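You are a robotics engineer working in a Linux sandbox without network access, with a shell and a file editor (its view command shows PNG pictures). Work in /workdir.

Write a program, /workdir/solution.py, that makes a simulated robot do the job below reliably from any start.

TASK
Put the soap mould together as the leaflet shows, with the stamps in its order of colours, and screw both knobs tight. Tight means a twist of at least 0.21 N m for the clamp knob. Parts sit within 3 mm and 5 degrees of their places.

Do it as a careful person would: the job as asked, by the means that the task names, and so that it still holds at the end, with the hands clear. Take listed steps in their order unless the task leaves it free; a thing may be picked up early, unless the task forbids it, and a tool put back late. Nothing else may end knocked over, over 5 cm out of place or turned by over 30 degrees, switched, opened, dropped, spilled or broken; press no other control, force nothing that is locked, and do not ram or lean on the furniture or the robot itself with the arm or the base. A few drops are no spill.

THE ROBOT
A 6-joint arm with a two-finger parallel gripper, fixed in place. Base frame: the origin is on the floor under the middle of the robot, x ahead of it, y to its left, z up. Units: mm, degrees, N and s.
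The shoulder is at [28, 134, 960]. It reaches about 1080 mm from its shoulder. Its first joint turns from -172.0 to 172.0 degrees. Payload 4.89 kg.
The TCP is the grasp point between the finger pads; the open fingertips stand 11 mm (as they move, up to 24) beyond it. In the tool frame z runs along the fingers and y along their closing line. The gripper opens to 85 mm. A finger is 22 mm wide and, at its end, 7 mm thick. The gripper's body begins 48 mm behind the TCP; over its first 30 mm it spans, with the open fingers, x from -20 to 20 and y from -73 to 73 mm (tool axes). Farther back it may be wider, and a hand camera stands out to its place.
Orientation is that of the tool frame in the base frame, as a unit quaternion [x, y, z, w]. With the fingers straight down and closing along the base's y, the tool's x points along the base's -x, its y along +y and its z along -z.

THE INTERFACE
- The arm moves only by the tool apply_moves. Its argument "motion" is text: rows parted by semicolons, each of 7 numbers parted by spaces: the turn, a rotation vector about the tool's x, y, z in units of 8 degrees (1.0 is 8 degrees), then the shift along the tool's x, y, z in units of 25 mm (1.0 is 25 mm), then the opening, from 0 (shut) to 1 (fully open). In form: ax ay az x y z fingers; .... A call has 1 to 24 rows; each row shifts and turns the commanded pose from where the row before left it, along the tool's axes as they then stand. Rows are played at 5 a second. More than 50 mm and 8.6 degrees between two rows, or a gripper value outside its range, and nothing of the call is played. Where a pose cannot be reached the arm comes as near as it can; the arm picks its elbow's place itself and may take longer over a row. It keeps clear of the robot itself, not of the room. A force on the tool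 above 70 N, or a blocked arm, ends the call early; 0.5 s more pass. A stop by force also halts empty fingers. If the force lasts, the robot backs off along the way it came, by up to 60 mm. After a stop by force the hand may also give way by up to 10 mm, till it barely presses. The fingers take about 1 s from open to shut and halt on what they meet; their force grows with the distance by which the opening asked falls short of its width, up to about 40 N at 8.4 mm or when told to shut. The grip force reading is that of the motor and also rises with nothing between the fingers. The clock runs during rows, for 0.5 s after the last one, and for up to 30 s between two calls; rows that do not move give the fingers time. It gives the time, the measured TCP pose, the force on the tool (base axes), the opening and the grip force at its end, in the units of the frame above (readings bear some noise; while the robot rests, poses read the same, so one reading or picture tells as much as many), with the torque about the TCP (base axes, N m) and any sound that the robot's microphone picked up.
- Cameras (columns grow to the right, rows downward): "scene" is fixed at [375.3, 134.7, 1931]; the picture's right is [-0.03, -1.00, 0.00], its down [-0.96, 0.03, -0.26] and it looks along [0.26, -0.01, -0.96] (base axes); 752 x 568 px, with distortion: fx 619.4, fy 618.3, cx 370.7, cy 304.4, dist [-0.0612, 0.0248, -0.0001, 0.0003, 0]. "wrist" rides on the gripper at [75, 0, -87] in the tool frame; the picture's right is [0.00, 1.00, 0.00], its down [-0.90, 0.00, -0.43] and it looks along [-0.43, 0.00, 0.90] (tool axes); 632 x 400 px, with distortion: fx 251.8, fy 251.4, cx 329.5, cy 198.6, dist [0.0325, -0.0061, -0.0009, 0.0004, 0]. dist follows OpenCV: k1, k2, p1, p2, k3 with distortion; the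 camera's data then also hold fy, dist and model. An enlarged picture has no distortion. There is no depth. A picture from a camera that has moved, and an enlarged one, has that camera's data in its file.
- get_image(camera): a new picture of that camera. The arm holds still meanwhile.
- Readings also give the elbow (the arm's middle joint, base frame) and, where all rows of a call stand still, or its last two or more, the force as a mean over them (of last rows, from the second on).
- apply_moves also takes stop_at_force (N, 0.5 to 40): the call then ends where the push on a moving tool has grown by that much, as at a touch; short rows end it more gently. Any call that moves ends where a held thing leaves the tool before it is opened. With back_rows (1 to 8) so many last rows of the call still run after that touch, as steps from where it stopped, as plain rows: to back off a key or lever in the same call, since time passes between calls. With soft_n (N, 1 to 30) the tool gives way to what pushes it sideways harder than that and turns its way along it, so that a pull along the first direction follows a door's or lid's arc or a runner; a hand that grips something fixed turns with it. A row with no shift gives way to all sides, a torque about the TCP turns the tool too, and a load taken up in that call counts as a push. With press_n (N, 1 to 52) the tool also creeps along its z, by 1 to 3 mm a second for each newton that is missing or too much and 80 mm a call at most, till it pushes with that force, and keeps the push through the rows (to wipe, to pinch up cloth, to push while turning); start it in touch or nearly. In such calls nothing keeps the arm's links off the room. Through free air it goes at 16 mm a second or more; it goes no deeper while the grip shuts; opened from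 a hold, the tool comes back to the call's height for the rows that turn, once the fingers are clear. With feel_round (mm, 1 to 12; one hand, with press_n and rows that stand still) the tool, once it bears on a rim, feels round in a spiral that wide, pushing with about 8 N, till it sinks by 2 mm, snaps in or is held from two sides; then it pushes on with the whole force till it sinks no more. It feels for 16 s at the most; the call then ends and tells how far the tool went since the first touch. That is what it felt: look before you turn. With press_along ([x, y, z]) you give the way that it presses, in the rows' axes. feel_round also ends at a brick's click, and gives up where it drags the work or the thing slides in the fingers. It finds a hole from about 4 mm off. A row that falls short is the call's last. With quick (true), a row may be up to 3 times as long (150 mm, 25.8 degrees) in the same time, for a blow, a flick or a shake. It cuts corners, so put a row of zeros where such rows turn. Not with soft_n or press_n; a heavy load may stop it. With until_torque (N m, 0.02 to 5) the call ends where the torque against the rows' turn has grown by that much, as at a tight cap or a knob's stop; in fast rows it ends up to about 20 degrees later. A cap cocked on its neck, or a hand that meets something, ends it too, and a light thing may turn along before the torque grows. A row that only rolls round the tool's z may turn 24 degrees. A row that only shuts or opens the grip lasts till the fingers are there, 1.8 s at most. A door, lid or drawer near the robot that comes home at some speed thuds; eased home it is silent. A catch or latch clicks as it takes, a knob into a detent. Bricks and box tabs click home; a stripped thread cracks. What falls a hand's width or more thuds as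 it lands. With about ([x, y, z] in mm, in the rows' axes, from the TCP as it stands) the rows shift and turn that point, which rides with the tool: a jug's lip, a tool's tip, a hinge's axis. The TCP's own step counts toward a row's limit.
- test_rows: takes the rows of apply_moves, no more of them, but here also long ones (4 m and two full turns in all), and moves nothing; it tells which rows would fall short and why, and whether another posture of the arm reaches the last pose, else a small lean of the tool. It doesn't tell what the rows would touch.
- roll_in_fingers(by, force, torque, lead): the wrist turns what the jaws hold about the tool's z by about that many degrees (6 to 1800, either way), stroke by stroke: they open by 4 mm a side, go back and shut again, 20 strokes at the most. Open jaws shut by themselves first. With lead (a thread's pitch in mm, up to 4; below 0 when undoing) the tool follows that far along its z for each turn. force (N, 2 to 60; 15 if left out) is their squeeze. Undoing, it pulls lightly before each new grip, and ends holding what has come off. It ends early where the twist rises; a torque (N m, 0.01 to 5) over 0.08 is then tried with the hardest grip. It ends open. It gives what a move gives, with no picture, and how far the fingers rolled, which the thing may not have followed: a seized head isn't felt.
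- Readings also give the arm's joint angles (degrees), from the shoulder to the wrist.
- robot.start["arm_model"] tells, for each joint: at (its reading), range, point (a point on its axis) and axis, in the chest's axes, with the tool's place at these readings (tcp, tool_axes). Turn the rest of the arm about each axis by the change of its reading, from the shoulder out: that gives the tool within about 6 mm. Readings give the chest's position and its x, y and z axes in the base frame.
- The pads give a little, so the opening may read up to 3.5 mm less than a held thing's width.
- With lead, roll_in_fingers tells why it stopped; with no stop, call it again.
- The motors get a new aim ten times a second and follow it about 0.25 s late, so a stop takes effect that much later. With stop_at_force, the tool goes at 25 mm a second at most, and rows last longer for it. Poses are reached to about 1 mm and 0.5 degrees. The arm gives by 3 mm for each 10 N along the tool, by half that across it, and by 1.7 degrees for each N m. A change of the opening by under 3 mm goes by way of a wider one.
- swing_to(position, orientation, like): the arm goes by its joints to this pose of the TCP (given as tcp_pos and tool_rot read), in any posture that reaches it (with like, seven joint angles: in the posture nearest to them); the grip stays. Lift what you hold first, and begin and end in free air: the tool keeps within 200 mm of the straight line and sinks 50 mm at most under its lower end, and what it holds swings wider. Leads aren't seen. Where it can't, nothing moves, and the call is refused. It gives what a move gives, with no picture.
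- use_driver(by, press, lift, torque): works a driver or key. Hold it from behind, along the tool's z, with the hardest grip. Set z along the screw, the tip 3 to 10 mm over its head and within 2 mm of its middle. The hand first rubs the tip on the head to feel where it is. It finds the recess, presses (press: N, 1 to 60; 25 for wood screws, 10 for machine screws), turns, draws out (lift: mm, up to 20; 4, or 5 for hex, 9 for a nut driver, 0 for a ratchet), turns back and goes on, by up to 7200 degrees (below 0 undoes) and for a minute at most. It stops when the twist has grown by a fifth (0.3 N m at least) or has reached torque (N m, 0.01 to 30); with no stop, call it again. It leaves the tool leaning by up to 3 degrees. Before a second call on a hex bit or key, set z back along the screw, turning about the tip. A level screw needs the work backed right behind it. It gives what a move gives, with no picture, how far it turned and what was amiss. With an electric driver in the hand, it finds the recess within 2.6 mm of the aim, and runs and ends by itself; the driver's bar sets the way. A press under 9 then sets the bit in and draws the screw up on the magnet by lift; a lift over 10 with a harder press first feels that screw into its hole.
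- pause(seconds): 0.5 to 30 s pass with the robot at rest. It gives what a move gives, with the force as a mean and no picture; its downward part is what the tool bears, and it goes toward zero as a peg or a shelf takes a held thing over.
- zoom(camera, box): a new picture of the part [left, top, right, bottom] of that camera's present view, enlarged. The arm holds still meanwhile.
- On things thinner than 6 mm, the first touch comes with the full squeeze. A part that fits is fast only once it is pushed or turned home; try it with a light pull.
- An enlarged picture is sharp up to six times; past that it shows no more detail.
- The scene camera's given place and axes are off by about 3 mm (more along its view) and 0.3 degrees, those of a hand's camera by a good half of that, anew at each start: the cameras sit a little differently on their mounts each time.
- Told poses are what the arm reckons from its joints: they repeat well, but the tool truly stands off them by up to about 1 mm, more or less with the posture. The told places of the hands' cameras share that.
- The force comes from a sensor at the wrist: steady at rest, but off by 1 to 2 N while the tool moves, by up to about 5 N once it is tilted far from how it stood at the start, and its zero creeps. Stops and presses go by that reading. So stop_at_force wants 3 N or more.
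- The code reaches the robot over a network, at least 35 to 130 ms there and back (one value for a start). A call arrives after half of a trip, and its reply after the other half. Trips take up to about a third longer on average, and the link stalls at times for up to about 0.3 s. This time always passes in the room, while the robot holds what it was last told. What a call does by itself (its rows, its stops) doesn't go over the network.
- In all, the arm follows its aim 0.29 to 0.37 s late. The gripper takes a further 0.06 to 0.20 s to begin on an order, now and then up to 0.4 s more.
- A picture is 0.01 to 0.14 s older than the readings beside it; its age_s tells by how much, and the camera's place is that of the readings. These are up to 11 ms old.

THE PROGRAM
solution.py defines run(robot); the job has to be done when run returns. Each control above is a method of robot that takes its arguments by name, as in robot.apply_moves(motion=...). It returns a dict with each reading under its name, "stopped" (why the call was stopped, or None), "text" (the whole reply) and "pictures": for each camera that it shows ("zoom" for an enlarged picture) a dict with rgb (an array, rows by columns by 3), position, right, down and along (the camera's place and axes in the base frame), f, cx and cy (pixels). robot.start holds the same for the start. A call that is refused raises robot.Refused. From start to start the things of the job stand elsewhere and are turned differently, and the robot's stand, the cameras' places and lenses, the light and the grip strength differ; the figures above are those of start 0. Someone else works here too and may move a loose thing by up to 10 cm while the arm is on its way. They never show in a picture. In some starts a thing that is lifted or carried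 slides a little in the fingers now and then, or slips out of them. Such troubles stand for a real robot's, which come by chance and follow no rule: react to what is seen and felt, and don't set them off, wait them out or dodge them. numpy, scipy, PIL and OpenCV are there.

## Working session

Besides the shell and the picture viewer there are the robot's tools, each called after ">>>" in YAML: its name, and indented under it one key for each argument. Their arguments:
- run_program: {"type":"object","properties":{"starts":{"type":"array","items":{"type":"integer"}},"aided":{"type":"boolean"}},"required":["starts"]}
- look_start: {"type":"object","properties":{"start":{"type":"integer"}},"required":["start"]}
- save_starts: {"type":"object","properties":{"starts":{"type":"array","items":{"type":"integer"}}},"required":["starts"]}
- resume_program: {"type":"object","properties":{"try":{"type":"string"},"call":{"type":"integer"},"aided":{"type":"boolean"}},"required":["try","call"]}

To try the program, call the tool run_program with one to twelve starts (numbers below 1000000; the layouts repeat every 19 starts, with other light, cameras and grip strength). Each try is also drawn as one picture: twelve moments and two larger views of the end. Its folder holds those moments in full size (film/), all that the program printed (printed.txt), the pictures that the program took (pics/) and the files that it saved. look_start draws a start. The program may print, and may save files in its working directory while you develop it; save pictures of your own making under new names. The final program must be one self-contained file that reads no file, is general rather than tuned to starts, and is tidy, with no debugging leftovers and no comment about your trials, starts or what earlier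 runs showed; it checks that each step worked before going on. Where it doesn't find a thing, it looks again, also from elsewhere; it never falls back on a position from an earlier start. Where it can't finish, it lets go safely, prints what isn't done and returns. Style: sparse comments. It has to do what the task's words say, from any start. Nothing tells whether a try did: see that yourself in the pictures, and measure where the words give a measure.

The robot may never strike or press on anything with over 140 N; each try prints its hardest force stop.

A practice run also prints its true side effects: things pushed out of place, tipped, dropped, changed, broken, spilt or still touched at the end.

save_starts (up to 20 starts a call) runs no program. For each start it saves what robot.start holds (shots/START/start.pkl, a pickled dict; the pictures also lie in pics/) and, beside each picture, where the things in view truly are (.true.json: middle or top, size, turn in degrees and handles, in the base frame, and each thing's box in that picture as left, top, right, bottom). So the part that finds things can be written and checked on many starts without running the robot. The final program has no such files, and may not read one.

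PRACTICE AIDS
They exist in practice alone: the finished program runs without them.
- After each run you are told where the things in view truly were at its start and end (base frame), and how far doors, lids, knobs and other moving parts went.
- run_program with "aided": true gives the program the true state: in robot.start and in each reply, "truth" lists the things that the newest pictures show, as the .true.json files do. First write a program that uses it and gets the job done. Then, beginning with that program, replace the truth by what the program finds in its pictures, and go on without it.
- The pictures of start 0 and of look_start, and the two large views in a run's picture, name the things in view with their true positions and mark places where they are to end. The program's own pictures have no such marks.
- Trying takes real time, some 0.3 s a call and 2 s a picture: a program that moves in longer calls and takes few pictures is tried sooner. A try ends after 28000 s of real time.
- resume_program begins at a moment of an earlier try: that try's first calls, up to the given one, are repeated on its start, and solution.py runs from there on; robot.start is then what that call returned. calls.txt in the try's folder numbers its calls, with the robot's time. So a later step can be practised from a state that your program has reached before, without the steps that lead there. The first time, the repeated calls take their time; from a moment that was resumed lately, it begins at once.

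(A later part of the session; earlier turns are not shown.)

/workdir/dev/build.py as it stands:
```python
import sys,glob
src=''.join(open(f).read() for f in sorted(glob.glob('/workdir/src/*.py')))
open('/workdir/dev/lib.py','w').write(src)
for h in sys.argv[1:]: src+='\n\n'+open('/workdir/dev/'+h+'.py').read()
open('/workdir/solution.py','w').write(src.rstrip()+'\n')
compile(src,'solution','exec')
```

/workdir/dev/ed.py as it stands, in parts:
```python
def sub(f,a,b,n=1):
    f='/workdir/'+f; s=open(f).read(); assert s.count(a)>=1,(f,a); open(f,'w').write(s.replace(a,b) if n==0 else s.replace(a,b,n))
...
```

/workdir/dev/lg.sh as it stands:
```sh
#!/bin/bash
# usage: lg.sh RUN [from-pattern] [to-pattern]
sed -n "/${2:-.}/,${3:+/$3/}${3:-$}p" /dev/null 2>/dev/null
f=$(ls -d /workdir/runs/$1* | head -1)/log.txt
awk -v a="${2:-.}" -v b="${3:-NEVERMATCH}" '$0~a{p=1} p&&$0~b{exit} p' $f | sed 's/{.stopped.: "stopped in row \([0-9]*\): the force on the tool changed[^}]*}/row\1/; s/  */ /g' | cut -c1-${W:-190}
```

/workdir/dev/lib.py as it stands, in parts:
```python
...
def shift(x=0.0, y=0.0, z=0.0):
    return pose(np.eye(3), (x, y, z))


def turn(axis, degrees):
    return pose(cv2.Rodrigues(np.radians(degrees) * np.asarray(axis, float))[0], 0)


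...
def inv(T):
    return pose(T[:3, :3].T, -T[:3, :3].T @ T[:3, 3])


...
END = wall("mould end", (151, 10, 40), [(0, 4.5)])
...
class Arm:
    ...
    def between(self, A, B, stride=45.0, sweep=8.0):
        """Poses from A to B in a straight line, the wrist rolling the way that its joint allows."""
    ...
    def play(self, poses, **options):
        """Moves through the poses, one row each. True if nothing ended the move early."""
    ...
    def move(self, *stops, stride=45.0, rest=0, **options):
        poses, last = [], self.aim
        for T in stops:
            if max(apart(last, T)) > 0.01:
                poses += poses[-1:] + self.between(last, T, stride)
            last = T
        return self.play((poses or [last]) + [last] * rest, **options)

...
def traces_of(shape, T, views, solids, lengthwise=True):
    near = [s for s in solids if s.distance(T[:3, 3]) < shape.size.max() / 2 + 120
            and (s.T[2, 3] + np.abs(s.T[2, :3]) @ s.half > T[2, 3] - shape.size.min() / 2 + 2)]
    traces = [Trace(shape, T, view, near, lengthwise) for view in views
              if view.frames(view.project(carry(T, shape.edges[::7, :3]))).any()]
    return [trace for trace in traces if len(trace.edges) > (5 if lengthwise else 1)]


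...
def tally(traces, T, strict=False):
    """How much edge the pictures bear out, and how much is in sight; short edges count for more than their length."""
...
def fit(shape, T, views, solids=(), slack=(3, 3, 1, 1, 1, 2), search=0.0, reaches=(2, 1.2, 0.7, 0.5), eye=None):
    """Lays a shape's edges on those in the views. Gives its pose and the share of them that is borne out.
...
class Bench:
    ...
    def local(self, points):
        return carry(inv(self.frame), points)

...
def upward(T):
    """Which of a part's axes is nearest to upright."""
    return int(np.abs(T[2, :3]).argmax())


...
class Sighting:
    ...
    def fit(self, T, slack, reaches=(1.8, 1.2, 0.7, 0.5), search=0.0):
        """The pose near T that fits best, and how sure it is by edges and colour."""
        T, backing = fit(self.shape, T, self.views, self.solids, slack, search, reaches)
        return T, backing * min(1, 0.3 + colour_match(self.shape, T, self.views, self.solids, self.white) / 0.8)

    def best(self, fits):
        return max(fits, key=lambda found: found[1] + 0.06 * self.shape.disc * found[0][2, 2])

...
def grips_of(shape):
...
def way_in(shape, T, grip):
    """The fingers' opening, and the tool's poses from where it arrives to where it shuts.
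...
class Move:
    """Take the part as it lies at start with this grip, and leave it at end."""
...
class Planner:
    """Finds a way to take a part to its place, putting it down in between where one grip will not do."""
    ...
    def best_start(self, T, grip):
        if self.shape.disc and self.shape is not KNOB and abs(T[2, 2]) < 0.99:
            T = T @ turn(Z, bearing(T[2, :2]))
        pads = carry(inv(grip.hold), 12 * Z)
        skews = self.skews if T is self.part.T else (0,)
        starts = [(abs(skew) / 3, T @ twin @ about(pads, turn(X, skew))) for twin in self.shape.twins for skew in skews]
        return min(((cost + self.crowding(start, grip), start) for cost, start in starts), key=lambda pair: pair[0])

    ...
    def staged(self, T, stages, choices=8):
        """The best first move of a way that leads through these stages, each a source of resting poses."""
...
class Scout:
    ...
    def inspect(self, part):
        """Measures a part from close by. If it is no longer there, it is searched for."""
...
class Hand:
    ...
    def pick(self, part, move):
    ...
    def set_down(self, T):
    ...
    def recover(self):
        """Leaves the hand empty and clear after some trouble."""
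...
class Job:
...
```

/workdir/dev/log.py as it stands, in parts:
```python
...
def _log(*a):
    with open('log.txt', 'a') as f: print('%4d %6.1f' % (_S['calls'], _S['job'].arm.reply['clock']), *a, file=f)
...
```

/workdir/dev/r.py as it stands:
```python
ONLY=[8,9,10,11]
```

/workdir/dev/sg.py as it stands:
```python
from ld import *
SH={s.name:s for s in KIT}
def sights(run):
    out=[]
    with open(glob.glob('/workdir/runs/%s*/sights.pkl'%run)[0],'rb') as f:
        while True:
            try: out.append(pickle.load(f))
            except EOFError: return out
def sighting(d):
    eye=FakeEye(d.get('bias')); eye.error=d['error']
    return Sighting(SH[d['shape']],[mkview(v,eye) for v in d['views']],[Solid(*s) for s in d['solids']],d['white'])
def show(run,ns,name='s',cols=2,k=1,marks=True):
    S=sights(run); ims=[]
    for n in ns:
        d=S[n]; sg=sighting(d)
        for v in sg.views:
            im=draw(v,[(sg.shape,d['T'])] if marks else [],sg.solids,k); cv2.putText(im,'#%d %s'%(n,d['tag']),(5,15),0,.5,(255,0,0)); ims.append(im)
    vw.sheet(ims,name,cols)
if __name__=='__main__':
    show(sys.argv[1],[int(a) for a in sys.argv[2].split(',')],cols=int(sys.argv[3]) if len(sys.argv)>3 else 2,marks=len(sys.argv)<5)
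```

View /workdir/v/s.png

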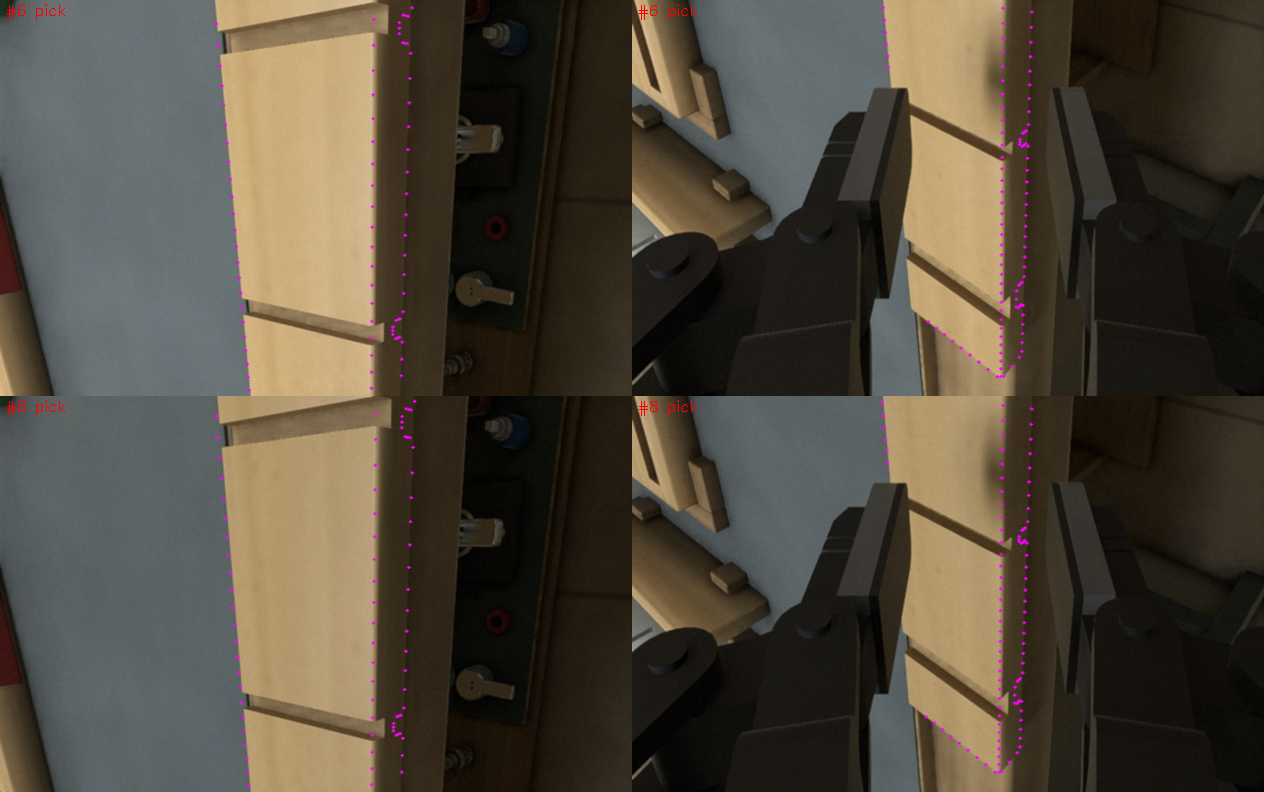

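```bash
cd /workdir; cat src/f_find.py | sed -n 1,305p
```

```text
# ---------------------------------------------------------------- finding things

class Mosaic:
    """The pictures from one place, laid out on a level plane; rows run along its x, columns along its y."""

    def __init__(self, views, frame, xs, ys, grain=1.0):
        self.plane = frame @ shift(xs[0], ys[0]) @ np.diag([grain, grain, 1, 1])
        size = int((ys[1] - ys[0]) / grain), int((xs[1] - xs[0]) / grain)
        total, weight = np.zeros(size[::-1] + (3,), np.float32), np.zeros(size[::-1], np.float32)
        for view in views:
            plane = inv(view.T) @ self.plane
            lens = np.array([[view.f, 0, view.centre[0]], [0, view.f, view.centre[1]], [0, 0, 1]])
            warp = functools.partial(cv2.warpPerspective, M=lens @ plane[:3, [1, 0, 3]], dsize=size,
                                     flags=cv2.INTER_LINEAR | cv2.WARP_INVERSE_MAP)
            ahead = np.add.outer(plane[2, 0] * np.arange(size[1]), plane[2, 1] * np.arange(size[0])) + plane[2, 3] > 0
            share = warp(cv2.distanceTransform(view.free(), cv2.DIST_L1, 3)) * ahead
            blur = max(0.1, 0.4 * grain * view.f / abs(carry(inv(frame), view.T[:3, 3])[2]))
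            total += warp(cv2.GaussianBlur(view.rgb, (0, 0), blur)) * share[..., None]
            weight += share
        self.valid = weight > 1
        self.rgb = np.rint(total / np.maximum(weight, 1e-3)[..., None]).astype(np.uint8)

    def place(self, pixel):
        return carry(self.plane, (*pixel, 0))

    def edge_field(self):
        """Each pixel's edge as a vector at twice its normal's angle, at most 1 long."""
        logs = np.log(self.rgb + np.float32(25))
        down, across = (cv2.Scharr(logs, cv2.CV_32F, dx, 1 - dx, scale=1 / 32) for dx in (0, 1))
        field = np.dstack([(down ** 2 - across ** 2).sum(2), 2 * (down * across).sum(2)])
        inside = cv2.erode(self.valid.astype(np.uint8), np.ones((3, 3)))
        return field * (inside / (np.linalg.norm(field, axis=2) + 0.06 ** 2))[..., None]


def hsv(rgb):
    """Hue in degrees, saturation and value."""
    rgb = np.asarray(rgb, np.float32)
    return np.moveaxis(cv2.cvtColor(rgb.reshape(-1, 1, 3) + 1, cv2.COLOR_RGB2HSV).reshape(rgb.shape), -1, 0)


def patches(mask, least):
    """The pixels of each connected patch."""
    labels, _ = ndimage.label(cv2.morphologyEx(mask.astype(np.uint8), cv2.MORPH_OPEN, np.ones((3, 3))))
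    found = [np.argwhere(labels[box] == n + 1) + (box[0].start, box[1].start)
             for n, box in enumerate(ndimage.find_objects(labels))]
    return [pixels for pixels in found if len(pixels) >= least]


def find_base(views):
    """The base's pose, by its red mark."""
    mosaic = Mosaic(views, shift(z=BENCH_HEIGHT - TABLE), (250, 1100), (-450, 900))
    hue, saturation, _ = hsv(mosaic.rgb)
    for pixels in patches(mosaic.valid & (np.abs((hue + 182) % 360 - 180) < 16) & (saturation > 0.35), 500):
        middle = pixels.mean(0)
        spread, axes = np.linalg.eigh(np.cov(pixels.T))
        width, length = np.sqrt(12 * spread)
        if width < 16 and 100 < length < 135:
            place = mosaic.place(middle)
            T = shift(*place) @ turn(Z, bearing(axes[:, 0] * np.sign(axes[:, 0] @ place[:2]))) @ shift(x=93)
            T, backing = fit(BASE, T, views, slack=(6, 6, 6, 0.3, 0.3, 2), search=8, reaches=(5, 3, 2, 1))
            if backing > 0.5:
                return T
    return None


def find_leaflet(view, frame):
    """The leaflet's pose, by its pale margin against the table."""
    logs = np.log(view.rgb + np.float32(10))
    pale = cv2.GaussianBlur(logs[..., 2] - logs[..., 0], (0, 0), 1.5)
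    rim, outward = [], []
    for x in np.linspace(-200, 200, 16):
        rim, outward = rim + [(x, -148.5, 0)], outward + [-Y]
    for y, side in itertools.product(np.linspace(-140, 20, 10), (-1, 1)):
        rim, outward = rim + [(210 * side, y, 0)], outward + [side * X]
    places = np.array([(x, y, 0) for x in range(100, 300, 4) for y in range(-140, 140, 4)], float)
    best = -np.inf, None
    for yaw in np.arange(-24, 24, 1.5):
        lead = 0
        for step in (-10, 8):
            points = carry(leaflet_pose(0, 0, yaw), np.add(rim, step * np.array(outward))) + places[:, None]
            pixels = view.project(carry(frame, points)).astype(np.float32)
            lead = lead - np.sign(step) * cv2.remap(pale, pixels[..., 0], pixels[..., 1], cv2.INTER_LINEAR,
                                                    borderMode=cv2.BORDER_REPLICATE).mean(1)
        if lead.max() > best[0]:
            best = lead.max(), frame @ leaflet_pose(*places[lead.argmax(), :2], yaw)
    T, backing = fit(LEAFLET, best[1], [view], slack=(6, 6, 6, 1, 2, 2), reaches=(7, 4, 2.5, 1.5))
    return T if backing > 0.5 else None


def read_plan(view, leaflet):
    """The paper's colour, and the stamps' colours peg by peg, from the panel that shows the mould from above."""
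    xs, ys = np.arange(10, 195, 0.5), np.arange(-62, -140, -0.5)
    panel = view.colours(carry(leaflet, np.stack(np.broadcast_arrays(xs, ys[:, None], 0), -1)))
    white = np.percentile(panel, 80, axis=(0, 1))
    hue, saturation, value = hsv(panel / white * 200)
    found = patches(ndimage.binary_fill_holes((saturation > 0.3) & (value > 25)), 8000)
    if len(found) != 1:
        return None
    low, high = np.percentile(found[0], [0.5, 99.5], axis=0)
    red = found[0][(np.abs((hue + 182) % 360 - 180) < 12)[tuple(found[0].T)] & (saturation > 0.55)[tuple(found[0].T)]]
    if len(red) < 100:
        return None
    way = np.sign(np.median(red[:, 0]) - (low + high)[0] / 2)
    hues = []
    for peg in PEGS:
        row, column = np.rint((low + high) / 2 - way * (high - low) * peg / BASE.size[:2]).astype(int)
        hues.append(hsv(np.mean(panel[row - 5:row + 6, column - 5:column + 6] / white * 200, axis=(0, 1)))[0])
    order = [min(HUES, key=lambda colour: abs((h - HUES[colour] + 180) % 360 - 180)) for h in hues]
    return (white, order) if all(order.count(colour) == KIT[STAMPS[colour]] for colour in HUES) else None


def looks_like(material, rgb):
    hue, saturation, value = hsv(rgb)
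    (h0, h1), (s0, s1), (v0, v1) = MATERIALS[material]
    return ((hue - h0) % 360 <= h1 - h0) & (s0 <= saturation) & (saturation <= s1) & (v0 <= value) & (value <= v1)


class Layer:
    """The table as the pictures from several places show it at one height: what lies at that height agrees."""
    GRAIN = 1.5

    def __init__(self, stations, frame, xs, ys, white):
        self.frame = frame
        self.mosaics = [Mosaic(views, frame, xs, ys, self.GRAIN) for views in stations]
        self.count = np.maximum(sum(mosaic.valid.astype(np.float32) for mosaic in self.mosaics), 1)
        self.edges = sum(mosaic.edge_field() for mosaic in self.mosaics) / self.count[..., None]
        self.white = white

    def share(self, material):
        return sum(looks_like(material, m.rgb * (200 / self.white)) * m.valid / self.count for m in self.mosaics)

    def lines(self):
        """The middles and directions of the straight edges."""
        ends = [cv2.createLineSegmentDetector().detect(m.rgb[..., 0].copy())[0] for m in self.mosaics]
        ends = np.vstack([np.zeros((0, 4))] + [e.reshape(-1, 4) for e in ends if e is not None])[:, ::-1]
        lines = []
        for a, b in sorted(ends.reshape(-1, 2, 2), key=lambda ab: -np.linalg.norm(ab[0] - ab[1])):
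            if np.linalg.norm(b - a) * self.GRAIN > 35 and not any(
                    np.linalg.norm((a + b) / 2 - middle) < 40 and np.abs(np.array([a - middle, b - middle]) @ across).max() < 1.2
                    for middle, _, across in lines):
                along = unit(b - a)
                lines.append(((a + b) / 2, along, np.array([-along[1], along[0]])))
        return lines

    def discs(self, shape):
        """Scores and places of round patches of the shape's colour."""
        radius = np.hypot(*np.mgrid[-20:21, -20:21]) * self.GRAIN / (shape.size[0] / 2)
        core, rim = (radius > 0.4) & (radius < 0.9), (radius > 1.3) & (radius < 1.7)
        score = cv2.filter2D(self.share(shape.material), -1, core / core.sum() - rim / rim.sum())
        peaks = np.argwhere((score > 0.25) & (score == ndimage.maximum_filter(score, 21)))
        return [(score[tuple(peak)], shift(*self.mosaics[0].place(peak))) for peak in peaks]

    def rectangles(self, material, length, width):
        """Scores and poses of level rectangles of this size and colour."""
        long, short = round(length / self.GRAIN), round(width / self.GRAIN)
        maps = np.dstack([self.edges, self.share(material)]).astype(np.float32)
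        size = np.array([long + 50, short + 6])
        found = []
        for middle, along, across in self.lines:
            origin = middle - size[0] * along - size[1] * across
            strip = cv2.warpAffine(maps, np.c_[across, along, origin][::-1], 2 * size[::-1],
                                   flags=cv2.INTER_LINEAR | cv2.WARP_INVERSE_MAP)
            crosswise = strip[..., :2] @ (along[0] ** 2 - along[1] ** 2, 2 * along[0] * along[1])
            flanks = np.maximum(cv2.blur(-crosswise, (1, long)), 0)
            heads = np.maximum(cv2.blur(crosswise, (short, 2)), 0) + 0.1
            colour = cv2.blur(strip[..., 2], (max(short - 2, 1), long))
            score = np.minimum(colour / 0.6, 1) * np.cbrt(
                np.roll(flanks, short // 2, 1) * np.roll(flanks, short // 2 - short, 1)
                * np.sqrt(np.roll(heads, long // 2, 0) * np.roll(heads, long // 2 - long, 0)))
            score = score[long // 2:-long // 2, short // 2:-short // 2]
            peak = np.unravel_index(score.argmax(), score.shape)
            if score[peak] > 0.25:
                place = self.mosaics[0].place(origin + (peak[0] + long // 2) * along + (peak[1] + short // 2) * across)
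                found.append((score[peak], pose((self.frame @ turn(Z, bearing(along)))[:3, :3], place)))
        return found


def upward(T):
    """Which of a part's axes is nearest to upright."""
    return int(np.abs(T[2, :3]).argmax())


def colour_match(shape, T, views, solids, white):
    """The share of the part's upper face that has its colour."""
    up = upward(T)
    grid = np.array(list(itertools.product((-0.8, -0.45, 0.45, 0.8), repeat=3))) * shape.size / 2
    if shape.disc:
        grid[:, :2] *= 0.8 if up == 2 else 0.5
    grid[:, up] = np.sign(T[2, up]) * shape.size[up] / 2
    points = carry(T, grid)
    near = [solid for solid in solids if solid.distance(T[:3, 3]) < shape.size.max() / 2 + 120]
    seen = [points[view.shows(points, near, -0.5)] for view in views]
    colours = [view.colours(some) for view, some in zip(views, seen) if len(some)]
    return looks_like(shape.material, np.vstack(colours) * (200 / white)).mean() if colours else 0.5


def rest_poses(shape, T, solids):
    """The ways that a part could lie at about T, level or leaning on what is under it."""
    obstacles, up = Obstacles(solids), upward(T)
    level = pose((swing(T[:3, up] * np.sign(T[2, up]), Z) @ T)[:3, :3], T[:3, 3])
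    foot = shape.solid.skin(max(2.5, shape.size.max() / 60)) @ level[:3, :3].T
    foot = foot[foot[:, 2] < foot[:, 2].min() + 0.01] * (1, 1, 0)
    found = []
    for nudge in (0 * X, 5 * X, -5 * X, 5 * Y, -5 * Y):
        heights = obstacles.ground(T[:3, 3] + nudge + foot + (shape.size[up] / 2 + 8) * Z)
        plane = optimize.linprog([0, 0, 1], -foot - Z, -heights, bounds=(None, None)).x
        if plane is not None:
            normal = unit(np.r_[-plane[:2], 1])
            rest = pose((swing(Z, normal) @ level)[:3, :3], (*T[:2, 3], plane[2] + shape.size[up] / 2 / normal[2]))
            if abs(rest[2, 3] - T[2, 3]) < 11 and all(np.any(np.array(apart(rest, old)) > (2, 2.5)) for old in found):
                found.append(rest)
    return found


class Sighting:
    """Some views of one part."""

    def __init__(self, shape, views, solids, white):
        self.shape, self.views, self.solids, self.white = shape, views, solids, white

    def fit(self, T, slack, reaches=(1.8, 1.2, 0.7, 0.5), search=0.0):
        """The pose near T that fits best, and how sure it is by edges and colour."""
        T, backing = fit(self.shape, T, self.views, self.solids, slack, search, reaches)
        return T, backing * min(1, 0.3 + colour_match(self.shape, T, self.views, self.solids, self.white) / 0.8)

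    def best(self, fits):
        return max(fits, key=lambda found: found[1] + 0.06 * self.shape.disc * found[0][2, 2])

    def held(self, hold):
        """How a part that sat like this sits in the fingers now, and how sure that is.

        It may have sunk and pivoted between the pads; of two poses that look alike, the nearer is believed.
        """
        shape, tool, across = self.shape, self.views[0].tool, np.abs(hold[1, :3]) > 0.7
        down = tool[:3, :3] @ unit(tool[2, :3] * (-1, 0, -1))
        level, pads = np.cross(down, tool[:3, 1]), carry(tool, 16 * Z)
        loose = 6 if shape.disc else 1

        def refit(guess, give, spin, reaches=(1.5, 1, 0.6, 0.5)):
            slack = np.r_[np.where(across, 0.5, give), np.where(across, spin, 0.5)]
            return fit(shape, guess, self.views, self.solids, slack, 0, reaches)

        def merit(guess):
            way, turned = carry(guess @ inv(T), pads) - pads, apart(guess, T)[1] / loose
            sunk = np.interp(way @ down, (-3, 0, 1, 6), (2, 0.2, 0, 1))
            doubt = 0.3 * min(abs(way @ level), 4) ** 2 + sunk + min(0.3 * turned, 1)
            return tally(traces, guess, strict=True)[0] - doubt

        T, _ = refit(tool @ hold, 0.1, 0.1, (2.5, 1.5, 0.8, 0.5))
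        traces = traces_of(shape, T, self.views, self.solids)
        guesses = sorted((shift(*drop * down) @ about(pads, turn(tool[:3, 1], pitch * min(loose, 2.5))) @ T
                          for drop in np.arange(-3, 16, 1.5) for pitch in np.arange(-13.5, 14, 1.5)), key=merit)
        unmoved = refit(T, 0.5, 0.3 * loose)
        slid = max((refit(guess, 1.5, 1.5 * loose, (2.5, 1.5, 0.8, 0.5)) for guess in guesses[-8:]),
                   key=lambda found: merit(found[0]))
        clear = merit(slid[0]) > merit(unmoved[0]) + 0.6 and shape.stray(slid[0], T) > 2.2
        T, sureness = slid if clear else unmoved
        return inv(tool) @ T, sureness

    def recognise(self, T, search):
        """Like fit, for a part that lies loose and may be tilted or either way up."""
        shape = self.shape
        slack = (4, 4, 3, 6, 6, 10) if shape.disc else (4, 4, 3, 3, 3, 3)
        T, _ = self.best(self.fit(guess, slack, reaches, radius) for guess in [T] + rest_poses(shape, T, self.solids)
                         for radius, reaches in ((0, (1.8, 1.2, 0.7)), (search, (3, 2, 1.2, 0.7))))
        spins = [turn(Z, yaw) for yaw in ((0, 15, 30) if shape is KNOB else (0,))]
        T, sureness = self.best(self.fit(T @ flip @ spin, (2, 2, 2, 2, 2, 8))
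                                for flip in (np.eye(4), turn(X, 180)) for spin in spins)
        resting = [self.fit(guess, (1, 1, 0.5, 0.5, 0.5, 2)) for guess in rest_poses(shape, T, self.solids)]
        return max([(T, sureness - 0.03)] + resting, key=lambda found: found[1])


def take_stock(stations, bench, xs, ys, white, heights):
    """Adds to the bench's list the missing parts that lie on this stretch of the table, at one of these heights."""
    views = sum(stations, [])
    layer = functools.lru_cache(6)(lambda z: Layer(stations, bench.frame @ shift(z=z), xs, ys, white))

    def hints(shape):
        if shape.disc:
            return [hint for z in {15 * round((z + 6) / 15) for z in heights} for hint in layer(z).discs(shape)]
        return [(score, T @ shift(z=-shape.size[up] / 2) @ turn(X, 90 * (2 - up)))
                for up in (2, 1) for z in {5 * round((z + shape.size[up]) / 5) for z in heights}
                for score, T in layer(z).rectangles(shape.material, shape.size[0], shape.size[3 - up])]

    def taken(shape, T):
        core = carry(T, np.outer(np.linspace(-0.3, 0.3, 9), X) * shape.size)
        inside = [part.solid.distance(core) < shape.size.min() / 2 for part in bench.parts]
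        inside += [bench.leaflet.distance(core) < 6, BASE.solid.distance(bench.local(core)) < 0]
        return (np.any(inside, axis=0).mean() > 0.5 or abs(bench.local(T[:3, 3])[1]) > TABLE_Y[1] - 10
                or sum(part.shape is shape and apart(part.T, T)[0] < 12 for part in bench.gone) > 1)

    for shape in sorted(KIT, key=lambda shape: -shape.size[0]):
        tried, found = [], []
        sighting = Sighting(shape, views, bench.solids(), white)
        for score, T in sorted(hints(shape) if bench.missing(shape) else [], key=lambda hint: -hint[0]):
            if len(tried) < 2 + 2 * bench.missing(shape) and all(apart(T, old)[0] > 12 for old in tried) and not taken(shape, T):
                tried.append(T)
                T, sureness = sighting.recognise(T, 4)
                found.append((score + sureness, T))
        for merit, T in sorted(found, key=lambda pair: -pair[0]):
            if merit > 1.05 and bench.missing(shape) and not taken(shape, T):
                bench.parts.append(Part(shape, T))
```

```bash
cd /workdir; cat > dev/t16.py <<'E'
from sg import *
import os
runs=sorted(glob.glob('/workdir/runs/025*'))+sorted(glob.glob('/workdir/runs/022*'))
for r in runs:
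    S=sights(os.path.basename(r)); out=[]; seen=0
    for n,d in enumerate(S):
        if d['tag']!='inspect' or SH[d['shape']].disc: continue
        if upward(d['T'])==1:
            seen+=1
            if seen>4: continue
        sg=sighting(d); res=[]
        for flip in (np.eye(4),turn(X,180)):
            T,s=sg.fit(d['T']@flip,(2,2,2,2,2,8)); f,t=tally(traces_of(sg.shape,T,sg.views,sg.solids),T); res.append((s,f-0.5*t,f-0.6*t))
        out.append('%s%d%s %.2f/%.1f/%.1f'%(d['shape'].split()[-1][0]+d['shape'][0],n,'F' if upward(d['T'])==1 else '',*(np.subtract(*res))))
    print(os.path.basename(r),' | '.join(out),flush=True)
E
OMP_NUM_THREADS=1 ./py dev/t16.py
```

```text
025_start100 sm0 0.28/42.0/47.6 | sm5F 0.04/-64.2/-46.7 | sm7F 0.03/-70.7/-53.0 | sm9F 0.04/-64.8/-47.5 | sm11F 0.04/-67.5/-49.9
025_start79 sm0 0.30/46.5/52.0 | sm5 0.30/46.6/52.2 | em10 0.14/8.2/8.9 | em16F 0.07/11.3/9.5 | em20F 0.01/8.6/6.7 | em22F 0.01/9.1/7.3 | em24F 0.04/11.1/9.3
025_start81 sm0 0.25/34.5/40.1 | sm6 0.25/32.7/38.4 | sm11F 0.01/-73.8/-56.3 | sm17 0.25/26.7/31.8 | em22 0.09/4.5/5.1 | em28F 0.10/-0.9/1.2 | em32F 0.12/-1.7/0.7 | em34F 0.12/-1.6/0.7
025_start98 sm0 0.23/28.3/33.7 | sm5 0.22/25.8/31.4 | em10 0.09/4.2/4.8 | em16F 0.01/9.8/7.8 | em20F 0.01/9.2/7.4 | em22F 0.00/8.8/6.9 | em24F -0.01/5.7/3.9
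022_start59 sm40 0.27/29.3/34.3 | sm45 0.30/83.3/77.8 | em50 0.12/7.3/7.5 | em56 0.16/7.2/8.1 | em66 0.13/12.1/11.2 | dl72 0.10/30.4/26.3 | ds78 0.12/0.8/2.6 | ds86 0.12/2.1/3.6 | ds92 0.11/3.3/4.4 | bc98 0.32/32.4/31.6 | bc103 0.27/26.0/25.5
022_start60 sm47 0.20/21.5/26.9 | sm53 0.18/15.9/21.5 | sm58 0.21/23.6/29.0 | em63 0.09/4.3/5.0 | em69F 0.05/12.5/10.6 | em73 0.06/10.6/9.2 | em77 0.09/4.4/5.1 | dl83 0.05/20.9/17.7 | ds89 0.07/0.4/1.5 | ds95 0.09/2.3/3.5 | ds101 0.06/-1.7/-0.3 | bc107 0.09/10.2/9.5 | bc112 0.16/16.2/16.2
022_start61 sm40 0.21/21.1/26.1 | sm45 0.23/25.0/30.1 | em50 0.11/5.2/5.9 | em56 0.11/3.1/3.5 | dl62 0.06/25.9/21.8 | ds68 0.07/-0.1/1.3 | ds74 0.10/0.4/1.9 | ds80 0.08/2.3/3.3 | bc86 0.20/20.7/19.9 | bc91 0.15/19.7/17.9
022_start62 sm47 0.27/37.9/44.0 | sm52F 0.01/-77.3/-59.7 | sm54F 0.07/36.7/10.8 | sm59F 0.01/78.2/60.8 | sm63F 0.19/117.9/100.4 | sm67 0.00/-0.1/-0.7 | sm76 -0.01/-2.1/-8.7 | sm85 0.05/8.5/13.1 | sm90 0.09/16.1/21.2 | sm95 0.07/12.9/17.9 | sm100 0.09/17.3/23.1 | sm105 0.03/12.0/2.9 | sm110 0.10/17.2/22.8 | sm115 0.03/4.6/7.9 | sm124 0.01/1.7/5.1 | sm129 0.06/15.7/8.0
022_start63 sm47 0.27/41.2/49.2 | sm52 0.27/39.8/45.0 | em57 0.18/8.5/9.4 | em63 0.24/13.0/13.9 | dl69 0.09/33.7/28.4 | ds75 0.13/1.8/3.4 | ds85 0.13/2.3/3.9 | ds93 0.13/4.9/6.1 | bc101 0.26/27.3/25.9 | bc108 0.39/38.5/37.7 | bc115 0.28/28.3/27.6 | bc122 0.29/19.5/19.6 | bc127 0.31/30.8/29.9
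022_start69 sm40 0.22/25.9/31.6 | sm45 0.21/26.5/32.1 | em50 0.08/4.2/4.8 | em56 0.12/5.9/6.8 | dl62 0.08/28.5/24.6 | dl69 0.05/23.6/19.8 | ds75 0.09/0.3/1.8 | ds81 0.09/-0.3/1.2 | ds87 0.12/1.4/2.9 | bc93 0.12/19.4/17.7 | bc98 0.23/22.3/21.8
022_start70 sm47 0.30/45.5/51.6 | sm52 0.25/26.0/31.6 | em57 0.15/7.0/7.7 | em63 0.11/6.9/6.9 | dl69 0.10/28.8/24.9 | ds75 0.12/1.5/3.1 | ds81 0.10/0.8/2.3 | ds87 0.12/0.9/2.5 | ds93 0.10/1.4/2.9 | bc99 0.22/27.6/25.9 | bc104 0.26/24.5/23.8
022_start71 sm40 0.23/30.6/35.7 | sm45 0.27/35.5/41.4 | em50 0.12/14.6/13.3 | em56 0.12/3.0/4.7 | em60 0.14/14.4/13.3 | dl66 0.06/23.2/19.0 | ds72 0.09/-0.2/1.4 | ds78 0.08/1.4/2.9 | ds84 0.13/3.5/5.1 | ds86 0.11/2.9/4.4 | ds88 0.12/4.1/5.6 | ds90 0.10/2.5/3.9 | ds92 0.09/1.3/2.7 | bc98 0.38/36.5/35.1 | bc103 0.24/23.2/22.0
022_start72 sm47 0.18/12.9/18.1 | sm52 0.23/59.1/54.1 | em57 0.08/3.1/3.7 | em63 0.11/4.0/4.9 | dl69 0.08/29.0/24.6 | ds75 0.08/-1.3/0.3 | ds81 0.06/-2.2/-0.7 | ds87 0.08/-1.1/0.5 | bc93 0.26/26.5/25.9 | bc98 0.17/20.6/19.1
022_start73 sm40 0.23/24.2/29.2 | sm45 0.21/20.9/26.6 | em50 0.13/5.1/5.9 | em56 0.09/1.3/3.0 | em60 0.13/14.0/13.0 | dl66 0.11/34.4/29.6 | ds72 0.12/1.4/3.0 | ds78 0.09/-0.3/1.3 | ds84 0.11/0.2/1.8 | bc90 0.17/17.7/16.9 | bc95 0.12/14.0/12.4
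022_start74 sm47 0.30/47.1/52.5 | sm52 0.28/41.6/47.4 | em57 0.10/10.2/9.6 | em63 0.11/5.8/6.5 | dl69 0.09/28.3/24.2 | ds75 0.12/0.3/2.1 | ds81 0.11/3.5/4.9 | ds87 0.09/1.5/2.9 | bc93 0.30/31.1/30.3 | bc98 0.24/19.3/18.9
022_start75 sm40 0.34/53.4/58.9 | sm45 0.30/46.9/52.5 | em50 0.14/8.3/8.9 | em56 0.14/8.0/8.7 | dl62 0.07/23.3/20.1 | ds68 0.11/3.0/4.2 | ds74 0.11/2.6/3.9 | ds80 0.11/2.0/3.4 | bc86 0.27/20.8/20.5 | bc93 0.22/18.0/17.6 | bc100 0.28/24.5/24.3 | bc107 0.29/21.0/20.9 | bc114 0.19/17.0/16.8 | bc116 0.02/0.3/0.1 | bc121 0.35/28.8/28.6 | bc126 0.30/24.7/24.5
```

```bash
cd /workdir; sed -i 's/f,t=tally(traces_of(sg.shape,T,sg.views,sg.solids),T); res.append((s,f-0.5\*t,f-0.6\*t))/f,t=tally(traces_of(sg.shape,T,sg.views,sg.solids,False),T); res.append((s,f-0.5*t,f-0.35*t))/' dev/t16.py; OMP_NUM_THREADS=1 ./py dev/t16.py | cut -c1-330
```

```text
025_start100 sm0 0.28/34.2/29.1 | sm5F 0.04/-47.4/-68.2 | sm7F 0.03/-53.4/-74.5 | sm9F 0.04/-46.9/-67.4 | sm11F 0.04/-51.9/-72.9
025_start79 sm0 0.30/37.0/31.7 | sm5 0.30/36.3/31.0 | em10 0.14/5.9/5.0 | em16F 0.07/6.9/8.9 | em20F 0.01/6.5/8.6 | em22F 0.01/6.8/8.9 | em24F 0.04/7.4/9.4
025_start81 sm0 0.25/26.0/20.9 | sm6 0.25/26.2/20.9 | sm11F 0.01/-53.1/-74.0 | sm17 0.25/23.4/19.0 | em22 0.09/3.0/2.1 | em28F 0.10/4.1/2.2 | em32F 0.12/2.7/0.6 | em34F 0.12/2.9/0.7
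025_start98 sm0 0.23/24.3/19.2 | sm5 0.22/25.0/19.8 | em10 0.09/2.2/1.3 | em16F 0.01/8.0/10.3 | em20F 0.01/6.2/8.3 | em22F 0.00/6.2/8.3 | em24F -0.01/5.5/7.6
022_start59 sm40 0.27/25.4/21.1 | sm45 0.30/56.0/61.3 | em50 0.12/4.2/3.5 | em56 0.16/6.1/5.2 | em66 0.13/7.7/8.6 | dl72 0.10/19.3/22.7 | ds78 0.12/6.4/5.4 | ds86 0.12/4.9/3.9 | ds92 0.11/6.2/5.2 | bc98 0.32/8.2/7.4 | bc103 0.27/3.4/2.1
022_start60 sm47 0.20/17.7/12.4 | sm53 0.18/13.3/7.9 | sm58 0.21/18.0/13.0 | em63 0.09/2.5/1.6 | em69F 0.05/7.9/10.1 | em73 0.06/6.4/7.6 | em77 0.09/2.8/2.0 | dl83 0.05/15.4/18.4 | ds89 0.07/2.7/1.6 | ds95 0.09/4.0/2.9 | ds101 0.06/2.1/1.0 | bc107 0.09/2.2/1.5 | bc112 0.16/2.7/1.7
022_start61 sm40 0.21/17.7/13.4 | sm45 0.23/20.5/16.1 | em50 0.11/3.6/2.7 | em56 0.11/2.7/1.9 | dl62 0.06/16.6/20.4 | ds68 0.07/3.6/2.6 | ds74 0.10/4.5/3.4 | ds80 0.08/4.5/3.6 | bc86 0.20/6.3/5.5 | bc91 0.15/6.1/5.5
022_start62 sm47 0.27/29.7/24.0 | sm52F 0.01/-60.2/-81.3 | sm54F 0.07/25.8/47.3 | sm59F 0.01/59.7/80.6 | sm63F 0.19/77.8/98.8 | sm67 0.00/0.2/0.3 | sm76 -0.01/-9.4/-4.0 | sm85 0.05/7.1/0.2 | sm90 0.09/8.0/3.3 | sm95 0.07/8.0/3.4 | sm100 0.09/7.4/1.8 | sm105 0.03/-8.2/2.3 | sm110 0.10/8.6/3.4 | sm115 0.03/0.7/-2.7 | sm124 0.01/3.
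022_start63 sm47 0.27/34.8/27.7 | sm52 0.27/29.8/24.7 | em57 0.18/7.1/6.2 | em63 0.24/11.5/10.5 | dl69 0.09/19.4/23.3 | ds75 0.13/6.6/5.5 | ds85 0.13/7.0/6.0 | ds93 0.13/7.4/6.4 | bc101 0.26/9.7/9.0 | bc108 0.39/9.6/8.8 | bc115 0.28/8.6/7.7 | bc122 0.29/9.7/8.8 | bc127 0.31/12.3/11.6
022_start69 sm40 0.22/19.2/14.1 | sm45 0.21/22.2/17.4 | em50 0.08/4.0/3.0 | em56 0.12/4.4/3.5 | dl62 0.08/17.7/21.0 | dl69 0.05/14.9/18.0 | ds75 0.09/4.3/3.3 | ds81 0.09/4.3/3.2 | ds87 0.12/5.8/4.8 | bc93 0.12/4.3/3.5 | bc98 0.23/4.3/3.3
022_start70 sm47 0.30/36.1/30.3 | sm52 0.25/21.6/16.3 | em57 0.15/5.4/4.5 | em63 0.11/6.5/6.8 | dl69 0.10/19.3/22.4 | ds75 0.12/6.1/5.1 | ds81 0.10/5.3/4.3 | ds87 0.12/5.1/4.0 | ds93 0.10/4.9/3.9 | bc99 0.22/8.0/7.4 | bc104 0.26/8.0/7.3
022_start71 sm40 0.23/23.3/19.1 | sm45 0.27/27.4/20.9 | em50 0.12/9.5/10.7 | em56 0.12/2.8/1.0 | em60 0.14/8.8/9.6 | dl66 0.06/15.4/18.5 | ds72 0.09/4.5/3.4 | ds78 0.08/2.9/1.4 | ds84 0.13/6.1/4.5 | ds86 0.11/5.5/4.0 | ds88 0.12/6.0/4.4 | ds90 0.10/5.0/3.6 | ds92 0.09/3.5/2.1 | bc98 0.38/9.3/8.7 | bc103 0.24/2.8/2.4
022_start72 sm47 0.18/9.9/5.4 | sm52 0.23/39.9/44.3 | em57 0.08/1.9/1.0 | em63 0.11/3.3/2.4 | dl69 0.08/15.6/19.1 | ds75 0.08/3.0/1.9 | ds81 0.06/2.0/1.0 | ds87 0.08/3.3/2.3 | bc93 0.26/3.5/2.5 | bc98 0.17/4.6/3.8
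022_start73 sm40 0.23/20.5/16.1 | sm45 0.21/14.2/8.1 | em50 0.13/4.3/3.4 | em56 0.09/2.2/0.3 | em60 0.13/9.6/10.4 | dl66 0.11/22.1/25.9 | ds72 0.12/4.7/3.6 | ds78 0.09/5.6/4.5 | ds84 0.11/4.2/3.2 | bc90 0.17/2.6/1.7 | bc95 0.12/-0.6/-1.9
022_start74 sm47 0.30/37.6/32.7 | sm52 0.28/35.3/30.0 | em57 0.10/8.2/9.2 | em63 0.11/3.8/2.9 | dl69 0.09/17.0/20.1 | ds75 0.12/5.0/3.7 | ds81 0.11/6.2/4.9 | ds87 0.09/4.3/3.0 | bc93 0.30/9.9/9.0 | bc98 0.24/9.2/8.5
022_start75 sm40 0.34/39.6/34.3 | sm45 0.30/36.4/31.1 | em50 0.14/6.2/5.3 | em56 0.14/5.6/4.7 | dl62 0.07/16.7/19.7 | ds68 0.11/5.5/4.5 | ds74 0.11/5.2/4.0 | ds80 0.11/5.6/4.6 | bc86 0.27/8.9/7.9 | bc93 0.22/10.0/9.3 | bc100 0.28/7.9/6.7 | bc107 0.29/9.5/8.8 | bc114 0.19/8.4/7.1 | bc116 0.02/3.8/2.5 | bc121 0.35/8.7/7.5 | bc126 
```

```bash
cd /workdir; cat > /tmp/e.py <<'E'
from ed import *
sub('f_find','''    def best(self, fits):
        return max(fits, key=lambda found: found[1] + 0.06 * self.shape.disc * found[0][2, 2])
''','''    def best(self, fits):
        return max(fits, key=lambda found: found[1] + 0.06 * self.shape.disc * found[0][2, 2])

    def slots_shown(self, T):
        """How well the edges across a board bear this pose out: they alone tell where its slots are."""
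        found, total = tally(traces_of(self.shape, T, self.views, self.solids, lengthwise=False), T)
        return found - total / 2
''')
sub('f_find','''        T, sureness = self.best(self.fit(T @ flip @ spin, (2, 2, 2, 2, 2, 8))
                                for flip in (np.eye(4), turn(X, 180)) for spin in spins)
''','''        fits = [self.fit(T @ flip @ spin, (2, 2, 2, 2, 2, 8)) for flip in (np.eye(4), turn(X, 180)) for spin in spins]
        T, sureness = self.best(fits) if shape.disc else max(fits, key=lambda found: found[1] + self.slots_shown(found[0]) / 50)
''')
E
cat dev/ed.py; ./py /tmp/e.py
cat > dev/x2.py <<'E'
def _fill3(job, place):
    global SCOOP_SLOPE, SCOOP_BITE
    bench, hand, arm = job.bench, job.hand, job.arm
    part = [p for p in bench.parts if p.shape is END and not p.fitted][0]
    good = False
    for slope, bite, off in ((50, 4.5, 0), (42, 5, 27), (42, 5, 0), (36, 5, 0), (56, 4.5, 0)):
        try:
            arm.opening = 24
            job.scout.inspect(part)
            if not good or abs(bench.local(part.T[:3, 3])[0] + 228) > 1.5:
                SCOOP_SLOPE, SCOOP_BITE = 50, 4.5
                pl = Planner(bench, part, place); move = pl.staged(part.T, [pl.overhanging_rests], 1)
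                hand.pick(part, move); hand.set_down(move.end); job.scout.inspect(part)
            SCOOP_SLOPE, SCOOP_BITE = slope, bite
            pl = Planner(bench, part, place)
            grips = [g for g in grips_of(END) if g.hold[2, 2] < -0.999 and abs(abs(inv(g.hold)[0, 3]) - off) < 1 and g.play == 14]
            grip = min(grips, key=lambda g: g.cost + pl.best_start(part.T, g)[0])
            cost, start = pl.best_start(part.T, grip)
            _log('VARIANT', slope, bite, off, cost)
            if cost == np.inf: good = True; continue
            good = False
            T0 = part.T
            hand.pick(part, Move(0, start, grip, None, False))
            _log('SCOOPED')
            opening, way = way_in(END, part.T if 0 else start, grip)
            arm.move(way[-1], stride=12, rest=1)
            bench.held = None; part.T = T0
            arm.opening = opening
            arm.play([way[-2]] * 4 + arm.between(way[-2], way[-3], 4) + way[-3::-1] + [way[0] @ shift(z=-40)] * 2)
            good = True
        except Trouble as t:
            hand.recover()
Job.fill = _fill3
E
echo "RESUME='/workdir/runs/025_start81/state19.pkl'; ONLY=[11]" > dev/r.py; python dev/build.py log r x2
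```

```text
def sub(f,a,b,n=1):
    f='/workdir/'+f; s=open(f).read(); assert s.count(a)>=1,(f,a); open(f,'w').write(s.replace(a,b) if n==0 else s.replace(a,b,n))
def cut(f,a,b,new):
    "replace from the start of a up to (not including) b"
    f='/workdir/'+f; s=open(f).read(); i=s.index(a); j=s.index(b,i+1) if b else len(s); open(f,'w').write(s[:i]+new+s[j:])Traceback (most recent call last):
  File "/tmp/e.py", line 2, in <module>
    sub('f_find','''    def best(self, fits):
    ~~~^^^^^^^^^^^^^^^^^^^^^^^^^^^^^^^^^^^^^^
            return max(fits, key=lambda found: found[1] + 0.06 * self.shape.disc * found[0][2, 2])
            ^^^^^^^^^^^^^^^^^^^^^^^^^^^^^^^^^^^^^^^^^^^^^^^^^^^^^^^^^^^^^^^^^^^^^^^^^^^^^^^^^^^^^^
    ...<6 lines>...
            return found - total / 2
            ^^^^^^^^^^^^^^^^^^^^^^^^
    ''')
    ^^^^
  File "/workdir/dev/ed.py", line 2, in sub
    f='/workdir/'+f; s=open(f).read(); assert s.count(a)>=1,(f,a); open(f,'w').write(s.replace(a,b) if n==0 else s.replace(a,b,n))
                       ~~~~^^^
FileNotFoundError: [Errno 2] No such file or directory: '/workdir/f_find'
```

>>> resume_program:
  try: "025_start81"
  call: 237

```text
start 81: the program ran to its end; ended at 602 s after 191 calls; force stops 0; side effects: none; picture: runs/026_start81/film.png
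truly, at the start (base frame, mm): mould side middle [452.0, 220.0, 746.0], turned -90.0 degrees; mould end middle [655.0, 390.0, 769.0], turned 0.0 degrees; clamp bar middle [715.0, -175.0, 759.0], turned -90.0 degrees; mould side middle [515.0, 175.0, 771.0], turned -90.0 degrees; mould end middle [682.0, 681.0, 745.0], turned 29.0 degrees; clamp bar middle [715.0, -241.0, 759.0], turned -90.0 degrees; long divider middle [655.0, 477.0, 769.0], turned 0.0 degrees; short divider middle [655.0, 516.0, 769.0], turned 0.0 degrees; short divider middle [655.0, 555.0, 769.0], turned 0.0 degrees; short divider middle [655.0, 594.0, 769.0], turned 0.0 degrees; flower stamp middle [656.0, -332.0, 746.0], turned -71.0 degrees; star stamp middle [586.0, 45.0, 755.0], turned 174.0 degrees; ring stamp middle [730.0, -375.0, 746.0], turned -26.0 degrees; pearl stamp middle [584.0, 125.0, 755.0], turned -105.0 degrees; ring stamp middle [958.0, -65.0, 746.0], turned 42.0 degrees; pearl stamp middle [457.0, -2.0, 746.0], turned 52.0 degrees
truly, at the end (base frame, mm): mould side middle [637.0, 175.0, 784.0], turned -90.0 degrees; mould end middle [716.0, 298.0, 787.0], turned -180.0 degrees; clamp bar middle [715.0, -175.0, 759.0], turned -90.0 degrees; mould side middle [794.0, 175.0, 784.0], turned 90.0 degrees; mould end middle [490.0, 296.0, 754.0], turned 90.0 degrees; clamp bar middle [715.0, -241.0, 759.0], turned -90.0 degrees; long divider middle [655.0, 477.0, 769.0], turned 0.0 degrees; short divider middle [655.0, 516.0, 769.0], turned 0.0 degrees; short divider middle [655.0, 555.0, 769.0], turned 0.0 degrees; short divider middle [655.0, 594.0, 769.0], turned 0.0 degrees; flower stamp middle [656.0, -332.0, 746.0], turned -71.0 degrees; star stamp middle [586.0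, 45.0, 755.0], turned 174.0 degrees; ring stamp middle [730.0, -375.0, 746.0], turned -26.0 degrees; pearl stamp middle [584.0, 125.0, 755.0], turned -105.0 degrees; ring stamp middle [958.0, -65.0, 746.0], turned 42.0 degrees; pearl stamp middle [457.0, -2.0, 746.0], turned 52.0 degrees
The mould is together and both knobs are tight.
```

```bash
cd /workdir; dev/lg.sh 026 | grep -v "hold#\|plan"
```

```text
 4 334.7 inspect#0 mould end [-33.8 505.4 -22.2 -90.3 -0. 28.5] [-0.3 0.2 0.3] 0.91
 8 339.0 pick#1 [ 0.5 0.1 0.2 0. -0. -0. ] 0.95
 24 360.9 apply_moves row8 F [0.4, -0.1, 0.7] w 40.0 26.9 z 773.7
 30 371.1 inspect#4 mould end [-227.4 119.8 -12.3 -89.9 0.1 90.1] [-0.2 -0.9 0. ] 0.98
 30 371.1 VARIANT 50 4.5 0 1.529889036474541
 34 376.5 pick#5 [-0.5 0.4 -0. -0.1 0.1 -0.1] 0.85
 41 388.3 TROUBLE the fingers did not close on the mould end
 48 398.3 inspect#6 mould end [-223.5 119.5 -12.4 -90. 0.2 89.8] [ 0.2 -0.3 -4. ] 0.97
 52 403.2 pick#7 [-0.4 0.3 0. -0. -0. -0. ] 0.94
 68 422.3 apply_moves row8 F [-0.1, 0.4, 0.2] w 40.0 26.4 z 772.4
 74 432.6 inspect#10 mould end [-228.1 120.2 -12.6 -89.9 0. 90.1] [ 0.3 -0.1 0. ] 0.97
 74 432.6 VARIANT 42 5 27 2.759266418150978
 78 438.0 pick#11 [-0.2 0.1 -0.2 -0.1 -0. -0.1] 0.92
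 85 449.6 TROUBLE the fingers did not close on the mould end
 92 460.0 inspect#12 mould end [-224.2 120.6 -12.6 -89.7 0.1 87.7] [ 0.5 -0.1 -3.7] 0.96
 96 465.1 pick#13 [-0.5 0.3 -0.1 -0. 0. -0.3] 0.94
 115 489.0 apply_moves row8 F [-0.6, 0.3, 0.3] w 40.0 26.5 z 772.4
 121 499.6 inspect#16 mould end [-227.5 120.3 -12.8 -89.9 0. 90. ] [ 0.3 -0.3 0. ] 0.97
 121 499.6 VARIANT 42 5 0 2.8497173785768597
 125 505.1 pick#17 [-0.4 0. -0.1 -0.3 -0.1 -0. ] 0.97
 135 521.6 TROUBLE the fingers did not close on the mould end
 142 532.2 inspect#18 mould end [-221.9 120.3 -12.8 -89.8 0. 90. ] [ 0.4 -0. -5.5] 0.98
 146 537.0 pick#19 [-0.5 0.1 0.1 -0. -0. -0.3] 0.94
 163 557.1 apply_moves row8 F [-0.3, 0.2, 0.4] w 40.0 26.8 z 772.2
 169 567.0 inspect#22 mould end [-227.7 120.6 -12.7 -90. -0. 90. ] [ 0.3 -0.5 -0.1] 0.96
 169 567.0 VARIANT 36 5 0 inf
 173 571.5 inspect#23 mould end [-227.8 120.5 -12.7 -89.8 0.2 90. ] [-0. -0. 0.1] 0.97
 173 571.5 VARIANT 56 4.5 0 1.109160751496258
 177 577.0 pick#24 [-0.4 0.2 0. 0. 0.2 -0.1] 0.93
 187 593.2 TROUBLE the fingers did not close on the mould end
```

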